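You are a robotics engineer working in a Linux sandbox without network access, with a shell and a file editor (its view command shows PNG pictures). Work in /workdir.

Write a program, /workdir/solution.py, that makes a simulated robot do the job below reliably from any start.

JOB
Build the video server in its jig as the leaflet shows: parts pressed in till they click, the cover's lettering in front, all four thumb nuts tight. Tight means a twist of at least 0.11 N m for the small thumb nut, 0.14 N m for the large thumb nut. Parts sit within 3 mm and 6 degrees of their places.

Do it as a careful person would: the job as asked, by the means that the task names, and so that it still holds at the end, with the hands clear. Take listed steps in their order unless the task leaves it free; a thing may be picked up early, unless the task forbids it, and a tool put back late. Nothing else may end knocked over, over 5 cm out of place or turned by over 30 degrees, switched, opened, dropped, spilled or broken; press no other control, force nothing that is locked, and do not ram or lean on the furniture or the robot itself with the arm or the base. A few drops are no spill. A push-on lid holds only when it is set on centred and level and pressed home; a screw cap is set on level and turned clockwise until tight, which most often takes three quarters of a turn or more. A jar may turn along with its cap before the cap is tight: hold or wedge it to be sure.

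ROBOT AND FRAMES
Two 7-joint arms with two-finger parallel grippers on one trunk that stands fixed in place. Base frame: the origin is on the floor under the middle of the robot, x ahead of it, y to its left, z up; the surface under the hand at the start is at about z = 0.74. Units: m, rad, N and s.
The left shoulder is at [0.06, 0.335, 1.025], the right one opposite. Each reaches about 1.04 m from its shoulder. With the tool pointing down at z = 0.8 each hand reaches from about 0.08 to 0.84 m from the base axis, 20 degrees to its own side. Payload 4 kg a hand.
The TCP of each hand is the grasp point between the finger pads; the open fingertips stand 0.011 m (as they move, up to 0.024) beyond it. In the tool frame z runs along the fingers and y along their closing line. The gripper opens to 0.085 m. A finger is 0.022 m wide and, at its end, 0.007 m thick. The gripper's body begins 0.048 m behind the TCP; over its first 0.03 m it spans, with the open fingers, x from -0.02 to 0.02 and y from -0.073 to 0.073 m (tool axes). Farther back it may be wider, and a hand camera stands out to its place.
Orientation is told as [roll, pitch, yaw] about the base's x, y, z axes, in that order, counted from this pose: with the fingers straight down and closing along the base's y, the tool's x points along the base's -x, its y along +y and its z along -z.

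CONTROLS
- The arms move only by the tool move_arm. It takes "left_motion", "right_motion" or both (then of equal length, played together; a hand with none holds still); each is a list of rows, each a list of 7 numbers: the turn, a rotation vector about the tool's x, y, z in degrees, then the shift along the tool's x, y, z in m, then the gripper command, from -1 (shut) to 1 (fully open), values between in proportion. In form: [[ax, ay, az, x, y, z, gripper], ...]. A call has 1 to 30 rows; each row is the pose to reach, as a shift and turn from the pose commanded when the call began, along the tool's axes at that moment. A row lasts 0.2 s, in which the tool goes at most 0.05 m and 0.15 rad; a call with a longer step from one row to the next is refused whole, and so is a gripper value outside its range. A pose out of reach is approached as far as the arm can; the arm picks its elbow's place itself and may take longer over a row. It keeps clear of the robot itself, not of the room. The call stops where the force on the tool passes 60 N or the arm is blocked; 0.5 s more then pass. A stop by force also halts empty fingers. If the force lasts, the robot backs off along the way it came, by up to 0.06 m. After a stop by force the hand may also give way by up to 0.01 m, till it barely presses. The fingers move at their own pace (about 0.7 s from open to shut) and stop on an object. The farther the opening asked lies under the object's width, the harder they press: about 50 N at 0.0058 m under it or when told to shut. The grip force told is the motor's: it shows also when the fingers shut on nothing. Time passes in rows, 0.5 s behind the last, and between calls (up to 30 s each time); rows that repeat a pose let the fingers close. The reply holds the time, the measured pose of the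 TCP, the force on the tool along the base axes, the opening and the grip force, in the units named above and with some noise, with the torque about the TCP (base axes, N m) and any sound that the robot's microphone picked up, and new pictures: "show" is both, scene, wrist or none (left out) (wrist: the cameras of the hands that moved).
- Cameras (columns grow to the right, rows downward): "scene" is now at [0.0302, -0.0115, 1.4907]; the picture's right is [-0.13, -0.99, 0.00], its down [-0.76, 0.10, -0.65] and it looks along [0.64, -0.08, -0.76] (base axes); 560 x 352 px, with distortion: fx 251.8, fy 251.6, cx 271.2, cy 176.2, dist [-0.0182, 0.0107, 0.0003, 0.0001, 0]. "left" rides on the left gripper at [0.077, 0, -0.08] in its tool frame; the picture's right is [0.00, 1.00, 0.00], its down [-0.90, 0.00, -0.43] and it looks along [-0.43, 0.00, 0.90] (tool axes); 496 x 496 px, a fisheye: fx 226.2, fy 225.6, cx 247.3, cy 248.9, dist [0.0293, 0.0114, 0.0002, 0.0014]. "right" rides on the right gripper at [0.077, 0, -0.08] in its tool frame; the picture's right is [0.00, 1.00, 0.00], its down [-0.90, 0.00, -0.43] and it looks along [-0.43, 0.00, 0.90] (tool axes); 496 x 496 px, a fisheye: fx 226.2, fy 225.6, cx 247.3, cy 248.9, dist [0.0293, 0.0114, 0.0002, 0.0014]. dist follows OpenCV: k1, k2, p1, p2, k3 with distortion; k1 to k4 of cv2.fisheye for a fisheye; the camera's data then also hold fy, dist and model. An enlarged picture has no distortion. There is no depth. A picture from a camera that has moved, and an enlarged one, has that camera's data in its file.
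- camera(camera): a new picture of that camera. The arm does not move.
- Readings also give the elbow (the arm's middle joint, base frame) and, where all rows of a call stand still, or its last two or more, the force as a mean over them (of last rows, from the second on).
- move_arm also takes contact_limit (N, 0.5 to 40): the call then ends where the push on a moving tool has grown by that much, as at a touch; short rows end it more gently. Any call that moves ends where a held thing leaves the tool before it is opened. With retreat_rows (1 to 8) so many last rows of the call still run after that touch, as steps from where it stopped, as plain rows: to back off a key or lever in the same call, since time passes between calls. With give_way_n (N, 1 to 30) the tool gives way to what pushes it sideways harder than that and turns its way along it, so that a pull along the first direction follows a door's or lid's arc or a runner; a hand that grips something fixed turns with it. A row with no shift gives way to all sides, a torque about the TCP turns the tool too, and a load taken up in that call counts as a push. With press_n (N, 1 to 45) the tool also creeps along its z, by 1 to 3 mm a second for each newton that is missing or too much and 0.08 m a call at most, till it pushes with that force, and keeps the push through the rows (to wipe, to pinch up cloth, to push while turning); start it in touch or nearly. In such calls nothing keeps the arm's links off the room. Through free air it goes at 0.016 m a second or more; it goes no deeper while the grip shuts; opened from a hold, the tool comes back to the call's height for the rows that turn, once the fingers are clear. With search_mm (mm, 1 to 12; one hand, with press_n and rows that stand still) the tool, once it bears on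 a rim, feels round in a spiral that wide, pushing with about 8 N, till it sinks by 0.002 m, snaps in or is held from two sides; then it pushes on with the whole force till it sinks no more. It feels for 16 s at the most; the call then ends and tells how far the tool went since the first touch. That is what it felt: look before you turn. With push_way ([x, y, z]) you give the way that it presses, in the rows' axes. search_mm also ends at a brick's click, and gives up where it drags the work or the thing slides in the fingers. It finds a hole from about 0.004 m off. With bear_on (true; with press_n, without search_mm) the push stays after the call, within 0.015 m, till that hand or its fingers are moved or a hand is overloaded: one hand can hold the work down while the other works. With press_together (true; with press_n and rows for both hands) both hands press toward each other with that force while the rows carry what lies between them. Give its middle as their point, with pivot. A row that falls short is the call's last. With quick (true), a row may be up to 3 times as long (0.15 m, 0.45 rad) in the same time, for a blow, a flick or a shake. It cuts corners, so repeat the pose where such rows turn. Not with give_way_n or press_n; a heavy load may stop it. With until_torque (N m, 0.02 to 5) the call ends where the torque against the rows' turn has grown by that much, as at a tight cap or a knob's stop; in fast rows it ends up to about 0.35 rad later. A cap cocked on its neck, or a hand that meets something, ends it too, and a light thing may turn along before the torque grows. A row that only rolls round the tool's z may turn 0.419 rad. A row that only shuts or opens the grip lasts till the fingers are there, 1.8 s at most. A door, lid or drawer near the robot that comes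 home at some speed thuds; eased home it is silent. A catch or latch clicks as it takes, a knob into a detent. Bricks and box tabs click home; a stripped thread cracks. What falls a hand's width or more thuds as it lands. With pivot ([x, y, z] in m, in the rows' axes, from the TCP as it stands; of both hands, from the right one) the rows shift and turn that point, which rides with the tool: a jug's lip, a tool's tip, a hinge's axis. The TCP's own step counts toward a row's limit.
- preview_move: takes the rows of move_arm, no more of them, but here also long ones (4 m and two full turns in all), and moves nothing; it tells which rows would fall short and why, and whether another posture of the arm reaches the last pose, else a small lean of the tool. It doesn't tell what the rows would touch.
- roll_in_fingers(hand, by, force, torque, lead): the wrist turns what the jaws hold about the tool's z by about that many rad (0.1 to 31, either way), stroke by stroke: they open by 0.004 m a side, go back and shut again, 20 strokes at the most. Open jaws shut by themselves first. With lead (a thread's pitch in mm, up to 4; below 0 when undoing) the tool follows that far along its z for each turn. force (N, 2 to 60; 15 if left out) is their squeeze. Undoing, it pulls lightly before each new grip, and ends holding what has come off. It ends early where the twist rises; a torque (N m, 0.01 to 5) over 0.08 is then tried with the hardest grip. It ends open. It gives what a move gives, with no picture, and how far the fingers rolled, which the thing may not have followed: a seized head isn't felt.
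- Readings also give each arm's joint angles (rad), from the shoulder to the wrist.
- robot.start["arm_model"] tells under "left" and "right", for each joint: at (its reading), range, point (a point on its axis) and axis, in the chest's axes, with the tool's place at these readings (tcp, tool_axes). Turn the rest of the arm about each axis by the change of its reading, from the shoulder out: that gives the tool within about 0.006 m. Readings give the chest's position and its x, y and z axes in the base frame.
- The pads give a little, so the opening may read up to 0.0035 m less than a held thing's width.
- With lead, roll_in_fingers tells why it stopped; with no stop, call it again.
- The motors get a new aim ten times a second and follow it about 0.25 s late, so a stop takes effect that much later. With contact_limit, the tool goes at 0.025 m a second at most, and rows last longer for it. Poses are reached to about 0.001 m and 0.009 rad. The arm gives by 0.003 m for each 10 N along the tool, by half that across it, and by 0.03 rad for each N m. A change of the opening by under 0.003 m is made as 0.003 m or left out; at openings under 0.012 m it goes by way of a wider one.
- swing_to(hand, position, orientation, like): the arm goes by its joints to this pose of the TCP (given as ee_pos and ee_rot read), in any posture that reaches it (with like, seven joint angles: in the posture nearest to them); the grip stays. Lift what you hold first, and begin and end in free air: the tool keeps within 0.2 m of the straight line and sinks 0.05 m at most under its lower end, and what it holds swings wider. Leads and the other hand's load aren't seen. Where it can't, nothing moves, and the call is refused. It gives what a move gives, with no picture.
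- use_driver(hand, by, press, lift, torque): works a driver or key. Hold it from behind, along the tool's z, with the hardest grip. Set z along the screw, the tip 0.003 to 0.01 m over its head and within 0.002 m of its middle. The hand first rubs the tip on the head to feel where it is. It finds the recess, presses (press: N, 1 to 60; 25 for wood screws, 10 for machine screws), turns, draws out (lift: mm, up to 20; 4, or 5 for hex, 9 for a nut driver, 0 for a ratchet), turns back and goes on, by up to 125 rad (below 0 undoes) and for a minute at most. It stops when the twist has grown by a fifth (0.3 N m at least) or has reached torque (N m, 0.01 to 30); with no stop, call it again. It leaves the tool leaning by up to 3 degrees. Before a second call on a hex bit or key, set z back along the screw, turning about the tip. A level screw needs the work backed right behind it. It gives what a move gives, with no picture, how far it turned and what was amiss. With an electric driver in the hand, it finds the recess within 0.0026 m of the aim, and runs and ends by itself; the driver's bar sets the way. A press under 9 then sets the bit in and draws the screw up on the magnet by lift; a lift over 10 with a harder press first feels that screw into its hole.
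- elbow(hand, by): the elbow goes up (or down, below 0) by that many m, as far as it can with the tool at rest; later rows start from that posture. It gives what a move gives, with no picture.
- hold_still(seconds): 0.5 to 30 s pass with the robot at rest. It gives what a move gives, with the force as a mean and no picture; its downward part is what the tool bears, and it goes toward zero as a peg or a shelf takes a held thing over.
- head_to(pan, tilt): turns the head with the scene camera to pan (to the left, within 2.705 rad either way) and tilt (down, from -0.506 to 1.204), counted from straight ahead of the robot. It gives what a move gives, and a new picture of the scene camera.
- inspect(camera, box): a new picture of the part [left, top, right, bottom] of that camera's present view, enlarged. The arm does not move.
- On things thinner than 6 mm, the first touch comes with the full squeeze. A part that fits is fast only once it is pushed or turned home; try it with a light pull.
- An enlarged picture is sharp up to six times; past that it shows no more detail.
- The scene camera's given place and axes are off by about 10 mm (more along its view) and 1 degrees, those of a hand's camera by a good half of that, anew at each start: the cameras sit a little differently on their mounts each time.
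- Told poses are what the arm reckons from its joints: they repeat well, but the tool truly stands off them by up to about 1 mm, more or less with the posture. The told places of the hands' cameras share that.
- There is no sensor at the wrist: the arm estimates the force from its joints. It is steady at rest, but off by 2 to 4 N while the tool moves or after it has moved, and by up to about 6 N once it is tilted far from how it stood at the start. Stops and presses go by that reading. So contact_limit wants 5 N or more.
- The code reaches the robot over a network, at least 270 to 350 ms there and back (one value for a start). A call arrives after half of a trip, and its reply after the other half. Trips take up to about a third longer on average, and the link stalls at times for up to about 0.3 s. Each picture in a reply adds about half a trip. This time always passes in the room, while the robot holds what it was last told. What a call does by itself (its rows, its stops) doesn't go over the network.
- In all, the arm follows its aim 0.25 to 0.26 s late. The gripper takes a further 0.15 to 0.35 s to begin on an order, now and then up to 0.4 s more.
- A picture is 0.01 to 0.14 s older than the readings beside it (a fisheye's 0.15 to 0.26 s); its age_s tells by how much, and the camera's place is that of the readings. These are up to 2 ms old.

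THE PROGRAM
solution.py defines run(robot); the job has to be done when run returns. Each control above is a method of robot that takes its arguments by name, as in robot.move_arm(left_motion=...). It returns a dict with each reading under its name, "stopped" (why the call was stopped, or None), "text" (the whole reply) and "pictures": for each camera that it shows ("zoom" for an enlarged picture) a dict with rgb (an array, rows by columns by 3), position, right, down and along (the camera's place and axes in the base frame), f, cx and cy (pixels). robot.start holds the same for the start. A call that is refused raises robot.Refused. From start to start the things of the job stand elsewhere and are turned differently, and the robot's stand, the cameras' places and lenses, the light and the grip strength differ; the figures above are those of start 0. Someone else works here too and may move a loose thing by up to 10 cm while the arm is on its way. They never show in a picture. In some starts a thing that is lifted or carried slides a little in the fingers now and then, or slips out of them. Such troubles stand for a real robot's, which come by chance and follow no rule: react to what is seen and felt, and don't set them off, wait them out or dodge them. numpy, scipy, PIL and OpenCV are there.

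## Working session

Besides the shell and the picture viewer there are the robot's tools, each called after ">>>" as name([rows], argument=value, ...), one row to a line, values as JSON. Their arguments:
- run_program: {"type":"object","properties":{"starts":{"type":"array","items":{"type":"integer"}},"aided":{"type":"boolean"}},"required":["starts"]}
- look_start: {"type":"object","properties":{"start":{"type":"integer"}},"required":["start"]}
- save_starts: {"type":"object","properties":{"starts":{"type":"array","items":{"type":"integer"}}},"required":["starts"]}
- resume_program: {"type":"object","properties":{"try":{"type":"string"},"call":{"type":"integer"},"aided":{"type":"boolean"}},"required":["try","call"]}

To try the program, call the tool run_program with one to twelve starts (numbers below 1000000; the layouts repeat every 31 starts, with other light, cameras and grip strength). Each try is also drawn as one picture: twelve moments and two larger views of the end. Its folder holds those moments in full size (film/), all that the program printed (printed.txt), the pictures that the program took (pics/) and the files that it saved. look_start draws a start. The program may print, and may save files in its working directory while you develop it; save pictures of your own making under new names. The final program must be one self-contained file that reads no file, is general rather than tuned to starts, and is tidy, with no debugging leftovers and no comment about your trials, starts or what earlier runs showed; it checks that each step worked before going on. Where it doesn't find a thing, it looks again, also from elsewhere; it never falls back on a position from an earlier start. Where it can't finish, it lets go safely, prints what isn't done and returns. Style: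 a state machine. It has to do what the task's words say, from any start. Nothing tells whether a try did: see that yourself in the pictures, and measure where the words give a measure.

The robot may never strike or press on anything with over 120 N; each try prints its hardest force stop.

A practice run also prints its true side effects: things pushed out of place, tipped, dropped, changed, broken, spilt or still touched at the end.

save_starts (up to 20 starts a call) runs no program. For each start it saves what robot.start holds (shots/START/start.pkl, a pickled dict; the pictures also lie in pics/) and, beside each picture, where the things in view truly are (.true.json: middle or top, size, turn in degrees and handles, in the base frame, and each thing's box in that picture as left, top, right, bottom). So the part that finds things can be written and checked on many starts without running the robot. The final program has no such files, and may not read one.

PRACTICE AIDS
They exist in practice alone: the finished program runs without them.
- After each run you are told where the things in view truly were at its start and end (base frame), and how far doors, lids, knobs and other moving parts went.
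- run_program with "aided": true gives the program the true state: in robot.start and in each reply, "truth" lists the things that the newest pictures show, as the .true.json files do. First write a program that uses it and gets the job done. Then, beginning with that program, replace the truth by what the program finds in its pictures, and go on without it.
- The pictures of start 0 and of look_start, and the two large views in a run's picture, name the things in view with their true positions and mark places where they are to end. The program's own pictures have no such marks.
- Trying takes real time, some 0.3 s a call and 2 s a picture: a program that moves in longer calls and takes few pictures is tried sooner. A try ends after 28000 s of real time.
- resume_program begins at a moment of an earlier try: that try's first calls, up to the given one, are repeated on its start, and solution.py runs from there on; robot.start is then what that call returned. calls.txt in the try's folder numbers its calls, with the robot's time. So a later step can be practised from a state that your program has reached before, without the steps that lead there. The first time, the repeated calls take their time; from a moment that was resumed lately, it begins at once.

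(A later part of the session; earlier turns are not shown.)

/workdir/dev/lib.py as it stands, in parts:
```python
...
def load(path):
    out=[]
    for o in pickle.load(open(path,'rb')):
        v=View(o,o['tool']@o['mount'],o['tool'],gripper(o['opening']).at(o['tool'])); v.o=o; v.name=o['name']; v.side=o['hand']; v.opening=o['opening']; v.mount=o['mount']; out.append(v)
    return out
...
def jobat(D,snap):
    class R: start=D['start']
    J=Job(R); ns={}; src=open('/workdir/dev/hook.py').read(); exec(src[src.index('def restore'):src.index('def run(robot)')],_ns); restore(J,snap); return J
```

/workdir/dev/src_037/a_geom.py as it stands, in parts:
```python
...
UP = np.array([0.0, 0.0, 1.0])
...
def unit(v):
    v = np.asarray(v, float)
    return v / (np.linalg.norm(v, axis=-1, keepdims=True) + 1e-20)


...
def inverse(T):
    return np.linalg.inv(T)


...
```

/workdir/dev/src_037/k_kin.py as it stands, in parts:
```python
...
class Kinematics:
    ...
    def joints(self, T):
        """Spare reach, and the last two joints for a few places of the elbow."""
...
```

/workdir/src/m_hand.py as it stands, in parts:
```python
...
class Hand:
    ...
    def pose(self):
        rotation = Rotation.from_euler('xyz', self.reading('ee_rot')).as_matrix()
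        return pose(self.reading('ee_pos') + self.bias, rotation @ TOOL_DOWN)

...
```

```bash
cd /workdir && N=7 W=150 dev/lr 039_start16 60 75; N=30 W=200 dev/lr 039_start16 215 400 "plan|recog.*(power|cover)|TROU" | sed -E 's/tool \[[^]]*\] z \[[^]]*\] y \[[^]]*\]//'; echo; N=50 W=250 dev/lr 039_start14 262 345 "plan|short|TROU|stopped|reach"
```

```text
[71 145s] # recognise server cover 0.61/0.52 0.51/0.53 0.46/0.40 err [ 0.21 59.34 -0.75] tilt 0/0
[71 145s] # recognise main board 1.19/0.80 0.49/0.28 err [ 0.52  0.1  -0.42] tilt 0/0
[71 145s] # recognise disk cage 1.04/0.75 0.90/0.82 0.84/0.82 err [ 0.08 -0.07 -0.66] tilt 1/0
[71 145s] # recognise small disk 0.71/0.67 0.69/0.59 0.46/0.43 err [0.05 0.14 0.25] tilt 0/0
[71 145s] # recognise small disk 0.68/0.56 0.33/0.40 0.14/0.21 err [13.38 -0.55  1.75] tilt 1/0
[71 145s] # recognise power block 0.46/0.48 0.46/0.39 0.42/0.31 err [ 2.59 -7.4  -1.06] tilt 0/64
[71 145s] # recognise network card 1.00/0.81 0.48/0.39 0.34/0.35 err [ 0.12 -0.57  0.01] tilt 90/90
[216 619s] # recognise power block 0.42/0.54 0.30/0.38 0.28/0.35 err [-140.52 -511.29   11.55] tilt 89/66
[222 639s] # recognise power block 0.31/0.40 0.29/0.28 0.25/0.21 err [  42.54 -230.87   12.15] tilt 90/66
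[228 662s] # recognise power block 0.04/0.23 0.03/0.44 0.01/0.26 err [-165.09 -457.51   10.68] tilt 172/66
[235 683s] # recognise power block 0.45/0.39 0.41/0.38 0.41/0.34 err [  62.56 -249.17    2.95] tilt 111/66
[241 699s] # recognise power block 0.27/0.40 0.21/0.36 0.17/0.40 err [ -75.3  -318.22   16.99] tilt 90/66
[248 723s] # recognise power block 0.31/0.65 0.27/0.58 0.23/0.56 err [ -40.03 -318.58   14.12] tilt 74/66
[255 746s] # recognise power block 0.35/0.38 0.33/0.48 0.33/0.48 err [-120.8  -390.83   17.71] tilt 90/66
[262 763s] # recognise power block 0.25/0.42 0.24/0.38 0.18/0.40 err [-166.2  -424.16    3.51] tilt 91/66
[268 779s] # recognise power block 0.49/0.70 0.48/0.47 0.43/0.66 err [  22.05 -652.55   76.64] tilt 86/66
[275 797s] # recognise power block 0.66/0.76 0.65/0.76 0.65/0.75 err [-0.54 -1.35  1.1 ] tilt 65/66
[281 815s] # recognise power block 1.00/0.75 0.38/0.29 err [ 0.16 -0.36  0.56] tilt 65/66
[281 815s] # plan power block NONE
[281 815s] !! TROUBLE there is no way to hold the power block
[292 867s] # recognise power block 1.00/0.75 0.36/0.35 err [ 0.22 -0.42  0.35] tilt 66/66
[292 867s] # plan power block NONE
[292 867s] !! TROUBLE there is no way to hold the power block
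[303 921s] # recognise power block 1.02/0.75 0.36/0.29 err [ 0.1  -0.05  0.31] tilt 66/66
[303 921s] # plan power block NONE
[303 921s] !! TROUBLE there is no way to hold the power block
[314 974s] # recognise power block 1.01/0.75 0.36/0.33 err [ 0.09 -0.36  0.23] tilt 66/66
[314 974s] # plan power block NONE
[314 974s] !! TROUBLE there is no way to hold the power block
[343 1053s] # recognise server cover 0.84/0.76 0.63/0.53 0.62/0.50 err [ 0.41 -0.64 -2.4 ] tilt 0/0
[349 1093s] # recognise power block 1.10/0.77 0.51/0.24 0.46/0.26 err [-0.16 -0.16  0.46] tilt 66/66
[349 1093s] # plan power block left  w 32.0 aside [-30.   300.    -0.03] tilts [14, 52]
[371 1152s] # recognise power block 1.11/0.82 1.11/0.82 0.78/0.56 err [-0.52 -0.29  0.05] tilt 0/0
[371 1152s] # plan power block left  w 32.0  [ 8.  76.  11.6] tilts [0, 0]
[397 1201s] # plan network card left  w 44.0 aside [-30.   300.    -0.03] tilts [30, 60]

[264 741s] # plan network card left tool [ 0.   20.16 36.68] z [ 0.   -0.92 -0.38] y [-1. -0.  0.] w 44.0 aside [120.   300.     0.09] tilts [22, 68]
[271 762s]     short left [-0.21  1.75 22.84  0.35 -3.45  0.41] [-0.597, 1.482, -0.929, 0.843, -0.201, 1.3, 1.957] margin 1.0
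[272 764s]     short left [ 11.    -1.2  -23.69  -0.06   3.4   -0.23] [-0.545, 1.262, -0.958, 0.696, -0.276, 1.511, 1.674] margin 1.0
[274 771s]     short left [ 0.39 -0.55 22.84  0.13 -3.6  -0.25] [-0.515, 1.405, -0.623, 0.831, -0.515, 1.368, 2.1] margin 1.0
[274 771s] !! TROUBLE the hand did not get through: out of reach
[275 773s]     short left [  0.5   -0.5  -13.5   -0.07   1.99   0.22] [-0.506, 1.407, -0.616, 0.813, -0.517, 1.388, 2.059] margin 1.0
[276 774s]     short left [ 0.99 -0.95 23.24  0.37 -3.2  -0.05] [-0.511, 1.405, -0.621, 0.827, -0.513, 1.368, 2.089] margin 1.0
[277 776s]     short left [ 14.3    1.6  -32.79  -0.55   5.06   0.09] [-0.466, 1.232, -0.646, 0.637, -0.552, 1.599, 1.745] margin 1.0
[279 784s]     short left [ 0.29 -0.85 22.64  0.78 -3.62  0.32] [-0.52, 1.395, -0.627, 0.852, -0.508, 1.346, 2.098] margin 1.0
[279 784s] !! TROUBLE the hand did not get through: out of reach
[280 785s]     short left [  0.4    0.1  -13.1   -0.43   1.97  -0.12] [-0.511, 1.403, -0.621, 0.824, -0.51, 1.377, 2.058] margin 1.0
[281 790s]     short left [-1.88 -0.12 -7.7  -0.59  1.56 -0.46] [0.246, 0.723, 0.024, 1.829, 0.372, 0.258, 2.473] margin 1.0
[288 804s]     move_arm {'contact_limit': 7} stopped in row 8 (left hand): CONTACT 
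[296 818s] # plan network card left tool [ 0.   20.8  39.96] z [ 0.   -0.79 -0.61] y [1. 0. 0.] w 44.0 aside [120.   300.     0.09] tilts [37, 52]
[304 841s]     move_arm {} stopped in row 18 (left hand): the force on the tool passed its limit at 60 N (the readings are from after the stop) {'stops so far': '1, the hardest at 60 N'}
[304 841s] !! TROUBLE the hand did not get through: stopped in row 18 (left hand): the force on the tool passed its limit at 60 N (the readings are from after the stop); the commanded pose is now the measured one
[306 844s]     short left [ 1.49  0.01 13.47  0.53 -2.37  0.33] [-0.52, 1.302, -0.756, 0.939, -0.183, 1.189, -1.271] margin 1.0
[307 846s]     short left [  5.6    1.7  -13.79  -0.57   2.37  -0.34] [-0.457, 1.108, -0.773, 0.674, -0.239, 1.543, -1.527] margin 1.0
[307 846s] !! TROUBLE it found no way there; nothing moved
[315 860s]     move_arm {'contact_limit': 7} stopped in row 8 (left hand): CONTACT {'stops so far': '1, the hardest at 60 N'}
[325 886s] # plan network card right tool [ 0.   20.16 36.68] z [ 0.   -0.92 -0.38] y [-1. -0.  0.] w 44.0 aside [120.   300.     0.09] tilts [22, 68]
[333 910s]     short right [-0.13  2.58 34.84 -1.6  -2.05 -1.15] [0.105, 1.574, -1.255, 0.735, 0.164, 0.714, 1.445] margin 0.46
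[334 912s]     short right [  6.8   -8.4  -34.4    1.6    2.05   1.08] [0.119, 1.381, -1.283, 0.628, 0.154, 0.911, 1.258] margin 1.0
[335 918s] !! TROUBLE row 22 steps farther than a row can; nothing moved
[337 925s]     short right [ 2.57 -0.42 35.54 -1.55 -2.57 -0.76] [0.148, 1.477, -0.911, 0.723, -0.328, 0.745, 1.674] margin 0.98
[338 927s]     short right [  4.1   -3.4  -35.7    1.14   2.35   0.9 ] [0.171, 1.283, -0.876, 0.62, -0.33, 0.937, 1.435] margin 0.97
[339 932s] !! TROUBLE row 22 steps farther than a row can; nothing moved
```

```bash
cd /workdir && N=1 W=150 dev/lr 039_start14 60 75; N=22 W=215 dev/lr 039_start7 255 320 "plan|short|TROU|in hand|down"; echo; N=40 W=190 dev/lr 039_start7 700 790 ; echo; N=12 W=190 dev/lr 039_start17 448 475
```

```text
[71 147s] # recognise server cover 0.41/0.40 0.33/0.31 0.27/0.30 err [ 0.12 -0.17 -1.85] tilt 0/0
[256 728s] # down power block [ 0.7  -0.41  0.01 -0.01 -0.15  0.15] F [ 0.7 -0.4  2.4] w 0.032
[264 744s] # plan power block left tool [ 0.   26.36 22.59] z [ 0.   -0.92 -0.38] y [-1. -0.  0.] w 32.0 aside [ 10.   200.    -0.02] tilts [22, 68]
[272 771s]     move_arm {}  {'left hand out of reach, approached as far as the arm can': 'row 14 (row 14: joint 5, 7 at its end (1 is at the shoulder); short by 0.002 m and 0.105 rad)'}
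[272 771s]     short left [  6.88   2.71   0.84  49.64  12.89 -33.17] [1.159, 1.026, 0.82, 2.286, -3.047, 0.71, -3.079] margin -0.02
[273 773s] !! TROUBLE it found no way there; nothing moved
[275 777s]     move_arm {}  {'left hand out of reach, approached as far as the arm can': 'row 3 (row 3: joint 5, 7 at its end (1 is at the shoulder); short by 0.01 m and 0.052 rad)'}
[275 777s]     short left [  5.58   3.41 182.54  36.73  10.48 -23.13] [1.403, 0.532, 1.084, 2.25, -3.06, 0.272, -3.058] margin 0.27
[276 778s] !! TROUBLE it found no way there; nothing moved
[278 781s]     move_arm {}  {'left hand out of reach, approached as far as the arm can': 'row 2 (row 2: joint 5, 7 at its end (1 is at the shoulder); short by 0.007 m and 0.07 rad)'}
[278 781s]     short left [-23.46  -1.9  216.9   43.42 -65.55 -88.32] [1.377, 0.321, 1.049, 2.108, -3.079, -0.035, -3.039] margin 1.0
[279 782s] !! TROUBLE it found no way there; nothing moved
[281 785s]     move_arm {}  {'left hand out of reach, approached as far as the arm can': 'row 1 (row 1: joint 5, 7 at its end (1 is at the shoulder); short by 0.008 m and 0.07 rad)'}
[281 785s]     short left [-21.66  -0.5  230.9   40.54 -65.13 -86.67] [1.333, 0.269, 1.004, 2.056, -3.079, -0.127, -3.039] margin 1.0
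[282 786s] !! TROUBLE it found no way there; nothing moved
[284 791s]     move_arm {'contact_limit': 6}  {'left hand out of reach, approached as far as the arm can': 'row 10 (row 10: joint 5, 7 at its end (1 is at the shoulder); short by 0.006 m and 0.017 rad)'}
[284 791s]     short left [  0.5    2.2  256.3    0.08   0.08  -0.52] [1.213, 0.305, 0.883, 2.112, -3.079, -0.021, -3.044] margin 1.0
[305 839s] # plan power block left tool [-13.61   0.    -6.41] z [0.38 0.   0.92] y [-0. -1.  0.] w 20.0 aside [  9.95 213.02  15.99] tilts [22, 68]
[314 877s] # in hand power block 0.72 [-0.02  0.08  0.14  0.06 -0.14 -0.07] err [ 0.09 -1.67  1.01] tilt 90/90
[316 882s] # down power block [-0.04  0.16  1.01 -0.26  0.15  0.06] F [ 4.1 -1.2  2.8] w 0.02

[702 1772s] # in hand large thumb nut 0.79 [-0.32  0.22 -0.06  0.01  0.11  0.03] err [ 0.22 -0.56  0.1 ] tilt 0/1
[704 1776s]     move_arm {'contact_limit': 7} stopped in row 7 (right hand): CONTACT 
[704 1776s] # down large thumb nut [ 0.02 -0.02  3.52  0.04 -0.08  0.02] F [ 1.8 -1.2  3.4] w 0.0185
[712 1793s] # recognise large thumb nut 1.02/0.74 1.01/0.73 0.73/0.48 err [ 0.19 -0.32 -0.45] tilt 0/0
[712 1793s] # plan large thumb nut right tool [-0.   -0.   28.38] z [ 0.  0. -1.] y [ 0.5  -0.87  0.  ] w 18.6  [  0. 100.  94.] tilts [0, 0]
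[716 1805s] # pregrasp large thumb nut 0.68 [ 0.12 -0.5   0.05 -0.03 -0.   -0.  ] err [ 0.3  -0.81 -0.4 ] tilt 0/0
[718 1809s] # gripped large thumb nut 0.0185 0.0186 40.8
[722 1816s] # in hand large thumb nut 0.75 [-0.81  0.12 -0.35  0.01 -0.53  0.  ] err [-0.49 -1.96 -1.75] tilt 1/1
[722 1816s] # server 0.51 [ 0.05 -0.21  0.   -0.   -0.    0.06]
[724 1821s]     move_arm {'contact_limit': 7} stopped in row 8 (right hand): CONTACT 
[724 1821s] # down large thumb nut [ 0.15  0.47  1.98  0.21 -0.17  0.12] F [-1.  -0.8  3.1] w 0.0185
[725 1822s]     move_arm {}  {'heard': 'thud'}
[728 1825s] # check large thumb nut 0.1 [-0.37  0.61 -1.77 -0.12 -0.1  -0.  ] err [-49.67 -28.04  91.99] tilt 0/0
[728 1825s] !! TROUBLE the large thumb nut does not seem to be in its place
[731 1830s] # server 0.68 [-0.12 -0.23 -0.    0.   -0.   -0.09]
[738 1845s] # recognise large thumb nut 0.32/0.29 0.27/0.27 0.25/0.27 err [-41.63 -20.53  92.17] tilt 90/0
[738 1845s] !! TROUBLE the large thumb nut is not where it was
[742 1862s] # server 0.68 [ 0.08  0.26 -0.    0.   -0.    0.02]
[748 1872s] # recognise large thumb nut 0.21/0.32 0.20/0.48 0.20/0.47 err [-92.66 121.26  92.76] tilt 90/0
[754 1888s] # recognise large thumb nut 0.36/0.44 0.22/0.42 0.07/0.35 err [ -78.92 -162.58    3.67] tilt 90/0
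[760 1902s] # recognise large thumb nut 0.45/0.58 0.43/0.53 0.37/0.53 err [-85.79 103.13  93.04] tilt 90/0
[766 1916s] # recognise large thumb nut 0.19/0.48 0.15/0.58 0.13/0.43 err [  77.13 -111.66    3.82] tilt 90/0
[772 1931s] # recognise large thumb nut 0.19/0.28 0.11/0.41 0.00/0.34 err [-1.51 -9.46  2.24] tilt 90/0
[778 1948s] # recognise large thumb nut 1.11/0.85 0.95/0.67 0.91/0.63 err [ 0.87 -0.59 -0.24] tilt 0/0
[785 1964s] # recognise large thumb nut 1.05/0.81 1.04/0.81 0.72/0.51 err [-0.46 -0.97  0.11] tilt 0/0
[785 1964s] # plan large thumb nut left tool [ 0.    2.78 28.29] z [-0.   -0.13 -0.99] y [ 1. -0. -0.] w 18.6 aside [ 10.   150.     0.03] tilts [8, 8]
[788 1980s] # pregrasp large thumb nut 0.68 [-0.03  0.43  0.02 -0.04  0.   -0.  ] err [-0.48 -0.54  0.13] tilt 0/0
[790 1984s] # gripped large thumb nut 0.0185 0.0186 41.1

[450 1151s] # in hand server cover 0.71 [-0.02  0.33  0.44 -0.1   0.08  0.12] err [ 1.03  2.15 -1.14] tilt 0/0
[450 1151s] # server slid 0.0 0.0 [-14.   -14.     0.     0.    -0.   -42.31]
[450 1151s] # server 0.0 [ 0.  0. -0.  0.  0.  0.]
[455 1166s]     move_arm {'contact_limit': 7} stopped in row 19 (left hand): CONTACT 
[455 1166s] # down server cover [ 0.4  -0.56 11.1  -0.33 -0.21 -0.41] F [ 0.1 -1.4 -2.1] w 0.0139
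[456 1172s]     move_arm {'press_n': 12, 'push_way': [0.25, -0.16, 0.96], 'search_mm': 2.5} stopped in row 3 (left hand): it sank and bears again, or is held from two sides {'the left tool w
[456 1172s] # searched server cover [-0.    2.94 -1.    0.19 -0.16 -0.42] F [-0.05 -0.8   3.04] w 0.0139
[461 1177s] # check server cover 0.27 [ 0.02  0.47 -1.36  0.1  -0.01 -0.26] err [ 0.46 -0.21 -1.11] tilt 0/0
[461 1177s] !! TROUBLE the server cover does not seem to be in its place
[466 1190s] # server slid 0.1753 0.1349 [-10.57   5.17  -0.    -0.    -0.01 -11.28]
[466 1190s] # server 0.18 [-0.1   0.06  0.    0.    0.   -0.13]
[472 1201s] # recognise server cover 0.90/0.72 -0.06/0.05 -0.11/0.06 err [-0.5   1.72 -0.49] tilt 0/0
```

```bash
cd /workdir && cat > dev/t.py <<'EOF'
exec(open('/workdir/dev/lib.py').read())
def j5(K,T):
    span=(T[:3,3]-K.hand*T[:3,2]-K.shoulder); L=min(np.linalg.norm(span),K.upper+K.fore-1e-4); al=unit(span); up=unit(UP-al*al[2]); out=K.side*np.cross(up,al)
    ah=(K.upper**2-K.fore**2+L**2)/(2*L); r=np.sqrt(K.upper**2-ah**2); e=ah*al+r*(np.cos(K.SWIVELS)*up+np.sin(K.SWIVELS)*out); f=unit(L*al-e); h=unit(np.cross(e,f))
    return np.arctan2(h@T[:3,2],np.cross(h,f)@T[:3,2])
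np.set_printoptions(precision=1)
for name in sys.argv[1:]:
    D=pickle.load(open(f'/workdir/runs/{name}/dev.pkl','rb')); log=open(f'/workdir/runs/{name}/log.txt').read()
    for key,s in D['states'].items():
        if key[1]!='grip': continue
        J=jobat(D,s); m=J.move; K=m.hand.kinematics; pick=getattr(m,'pick',None); pick=m.tool if pick is None else pick
        A,B=J.part.pose@pick,m.target.pose@inverse(m.in_hand); tl=[round(float(np.degrees(np.arccos(-T[2,2].clip(-1,1))))) for T in (A,B)]
        if max(tl)<40: continue
        bad=any(f'[{c} ' in l and 'joint 5' in l for l in log.split('\n') if 'joint 5' in l for c in range(key[0],key[0]+12))
        print(name[4:],key[0],J.part.kind.name[:4],m.hand.name[0],tl,'j5',j5(K,A),j5(K,B),'bend',K.joints(A)[1][[0,3]],K.joints(B)[1][[0,3]],'roll',K.joints(A)[2][[0,3]],K.joints(B)[2][[0,3]],'BAD' if bad else '')
EOF
python dev/t.py 038_start5 039_start7 039_start13 039_start14 039_start16 039_start17 039_start18 038_start3 038_start6 038_start11 037_start12 037_start15 037_start9 | cut -c1-175
```

```text
start5 235 powe l [45, 45] j5 [-1.7 -1.9  1.9  1.7] [1.6 1.7 1.8 1.9] bend [0.4 0.4] [1.1 1.8] roll [-0.2  2.8] [-2.5 -2.4] BAD
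start5 267 powe l [45, 45] j5 [-1.7 -1.8  1.8  1.7] [1.6 1.7 1.8 1.9] bend [0.4 0.4] [1.1 1.8] roll [ 2.9 -0.3] [0.6 0.7] 
start5 331 netw l [22, 68] j5 [0.4 0.6 0.9 1. ] [-0.8 -0.5 -0.2  0.1] bend [1.4 1.7] [1.2 0.9] roll [ 0.  -0.3] [2.6 1.9] 
start5 377 netw l [20, 60] j5 [0.7 0.9 1.1 1.3] [-0.6 -0.4 -0.1  0.2] bend [1.2 1.7] [1.1 1. ] roll [-0.2 -0.5] [2.5 1.8] 
start5 735 larg r [30, 60] j5 [-2.2 -2.1 -2.  -2. ] [ 0.4  0.2 -0.  -0.3] bend [0.6 1.3] [1.6 1.6] roll [0.8 1.2] [2.4 2. ] 
start7 264 powe l [22, 68] j5 [-0.   0.3  0.5  0.8] [2.5 2.5 2.6 2.8] bend [1.1 1.2] [1.6 2. ] roll [-1.2 -1.7] [-3.  -2.4] BAD
start7 305 powe l [22, 68] j5 [1.  1.2 1.4 1.6] [-0.9 -0.7 -0.4 -0. ] bend [0.9 1.5] [1.1 0.8] roll [1.2 1. ] [2.5 1.9] 
start7 324 powe l [30, 60] j5 [0.7 1.  1.2 1.4] [-0.9 -0.6 -0.2  0.2] bend [1.5 1.9] [1.  0.7] roll [0.7 0.5] [2.5 1.7] 
start7 367 netw l [22, 68] j5 [0.9 1.1 1.3 1.5] [-0.8 -0.5 -0.3  0.1] bend [1.  1.6] [1.2 0.9] roll [0.9 0.6] [2.6 1.9] 
start7 647 larg r [52, 38] j5 [-0.1 -0.3 -0.5 -0.7] [-1.3 -1.4 -1.4 -1.5] bend [1.6 1.8] [1.  1.8] roll [2.8 2.3] [ 0.  -0.1] 
start7 671 larg r [45, 45] j5 [-0.3 -0.5 -0.7 -0.8] [ 0.6  0.2 -0.3 -0.6] bend [1.6 1.9] [0.7 0.7] roll [3.1 2.7] [-0.6 -1.8] 
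start7 693 larg r [30, 60] j5 [-0.9 -1.1 -1.2 -1.3] [ 0.7  0.4  0.  -0.3] bend [1.1 1.7] [0.9 0.8] roll [ 0.3 -0. ] [2.7 1.8] 
start13 351 powe r [60, 30] j5 [-2.7 -2.6 -2.6 -2.7] [ 0.2 -0.2 -0.6 -0.9] bend [0.7 1. ] [0.7 0.9] roll [-2.5 -1.8] [-1.7 -2.5] 
start13 378 netw l [22, 68] j5 [0.1 0.7 1.  1.3] [-0.5 -0.3 -0.   0.2] bend [0.4 0.9] [1.7 1.7] roll [-2.2 -3.1] [2.4 2.1] 
start13 863 smal r [36, 60] j5 [ 0.5 -0.4 -1.  -1.3] [ 0.9  0.6  0.1 -0.4] bend [0.3 0.6] [0.7 0.5] roll [-2.5  2.5] [2.9 1.6] 
start13 882 smal r [60, 30] j5 [-0.  -0.2 -0.3 -0.5] [-1.6 -1.7 -1.7 -1.8] bend [1.9 2. ] [0.6 1.3] roll [-0.4 -0.8] [-1.9 -1.8] 
start13 911 smal r [39, 52] j5 [-1.8 -1.9 -2.  -2.1] [ 0.  -0.2 -0.4 -0.5] bend [0.6 1.2] [1.6 1.7] roll [1.4 1.8] [2.7 2.2] 
start13 930 smal l [60, 30] j5 [-0.9 -0.6 -0.3  0.1] [1.  1.3 1.5 1.7] bend [0.9 0.8] [0.9 1.4] roll [2.1 1.6] [1.6 1.5] 
start14 216 powe l [37, 52] j5 [-0.   0.2  0.4  0.7] [1.9 1.9 2.  2. ] bend [1.7 1.8] [1.2 1.9] roll [2.5 2.2] [0.2 0.5] 
start14 264 netw l [22, 68] j5 [1.3 1.5 1.6 1.7] [-0.8 -0.5 -0.2  0. ] bend [0.5 1.2] [1.4 1.3] roll [1.7 1.6] [2.2 1.9] 
start14 296 netw l [37, 52] j5 [2.2 2.1 2.1 2.1] [-0.6 -0.3 -0.   0.3] bend [0.7 1.3] [1.3 1.2] roll [-2.4 -1.9] [-1.1 -1.5] 
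start14 325 netw r [22, 68] j5 [-0.7 -1.  -1.2 -1.5] [1.  0.7 0.4 0.1] bend [1.1 1.3] [0.9 0.8] roll [2.1 2. ] [1.9 1.7] 
start14 356 netw r [37, 52] j5 [-1.1 -1.4 -1.6 -1.9] [-2.2 -2.3 -2.3 -2.4] bend [0.9 1.3] [0.8 1.2] roll [-1.5 -1.5] [0.8 1.3] 
start14 659 smal r [38, 52] j5 [-1.9 -1.9 -2.  -2.1] [ 0.  -0.2 -0.4 -0.5] bend [0.5 1.1] [1.5 1.7] roll [1.4 1.8] [2.7 2.2] 
start14 678 smal l [60, 30] j5 [-0.9 -0.6 -0.3  0.1] [1.  1.3 1.5 1.7] bend [0.9 0.7] [0.9 1.4] roll [2.1 1.5] [1.6 1.5] 
start16 349 powe l [14, 52] j5 [0.6 0.8 1.1 1.3] [-0.7 -0.3  0.   0.3] bend [1.3 1.6] [0.9 0.8] roll [-2.3 -2.6] [-0.7 -1.5] 
start16 397 netw l [30, 60] j5 [1.3 1.4 1.6 1.7] [-0.4 -0.2  0.   0.3] bend [0.9 1.6] [1.6 1.6] roll [0.8 0.8] [2.4 2. ] 
start17 215 powe l [60, 30] j5 [-2.6 -2.8 -2.9  3.1] [-0.2  0.2  0.6  0.9] bend [1.  0.8] [0.7 0.9] roll [-2.7 -1.7] [-1.6 -2.5] 
start17 239 netw l [22, 68] j5 [1.6 1.6 1.7 1.8] [-0.8 -0.5 -0.2  0.1] bend [0.5 1.2] [1.2 1. ] roll [1.3 1.4] [2.6 1.9] 
start18 214 powe l [30, 60] j5 [0.2 0.4 0.6 0.8] [-0.8 -0.5 -0.1  0.3] bend [1.6 1.8] [0.9 0.7] roll [-0.4 -0.7] [2.8 1.7] 
start18 250 powe l [60, 30] j5 [-0.9 -0.6 -0.2  0.2] [-0.3  0.2  0.6  0.9] bend [1.  0.7] [0.6 0.9] roll [2.5 1.7] [-1.6 -2.5] 
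start18 276 netw l [22, 68] j5 [1.2 1.5 1.6 1.7] [-0.5 -0.3 -0.1  0.1] bend [0.2 0.9] [1.7 1.6] roll [2.5 2.3] [2.4 2. ] 
start3 211 powe l [19, 68] j5 [0.3 0.5 0.8 1. ] [-0.9 -0.7 -0.4 -0. ] bend [1.6 1.8] [1.1 0.8] roll [0.5 0.3] [2.5 1.9] 
start3 254 netw l [37, 52] j5 [1.  1.2 1.4 1.5] [-0.6 -0.3 -0.   0.3] bend [1.3 1.9] [1.  0.9] roll [-2.5 -2.7] [-0.8 -1.6] 
start6 216 powe l [22, 68] j5 [0.5 0.7 0.9 1.2] [-0.9 -0.6 -0.3  0. ] bend [1.5 1.8] [1.1 0.8] roll [ 0.3 -0. ] [2.6 1.9] 
start6 295 netw l [30, 60] j5 [1.6 1.7 1.7 1.8] [-0.4 -0.2  0.   0.3] bend [0.7 1.4] [1.6 1.6] roll [0.9 1.1] [2.4 2. ] 
start11 215 powe l [60, 30] j5 [1.5 1.7 1.8 2. ] [-0.3  0.2  0.6  0.9] bend [1.4 2.1] [0.7 0.9] roll [-2.8 -2.7] [-1.6 -2.5] 
start11 263 netw l [37, 52] j5 [0.2 0.4 0.6 0.8] [1.7 1.8 1.9 2. ] bend [1.9 2. ] [1.2 1.9] roll [2.8 2.6] [0.3 0.5] 
start12 234 powe l [22, 68] j5 [0.4 0.6 0.8 1. ] [-2.8 -2.8 -2.9 -2.9] bend [1.5 1.7] [1.5 1.3] roll [-0.  -0.4] [-2.6 -1.9] 
start12 301 netw l [23, 68] j5 [0.4 0.6 0.8 1. ] [-0.8 -0.5 -0.2  0.1] bend [1.4 1.7] [1.2 0.9] roll [ 0.  -0.4] [2.6 1.9] 
start15 212 powe l [60, 30] j5 [1.9 2.  2.1 2.3] [-0.3  0.2  0.6  0.9] bend [1.3 1.9] [0.7 0.9] roll [-2.8 -2.5] [-1.7 -2.5] 
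start15 236 netw l [35, 68] j5 [-0.3  0.   0.4  0.7] [-0.8 -0.5 -0.2  0.1] bend [0.8 1. ] [1.2 0.9] roll [-1.  -1.8] [2.6 1.9] 
start9 218 powe l [45, 45] j5 [-1.9 -2.4  2.4  2. ] [-0.3 -0.1  0.2  0.4] bend [0.4 0.4] [1.3 1.3] roll [-0.   2.6] [2.3 1.8] 
start9 264 netw l [45, 45] j5 [1.6 1.7 1.8 2. ] [-0.3 -0.   0.2  0.5] bend [1.1 1.7] [1.3 1.4] roll [0.6 0.8] [2.3 1.8] 
```

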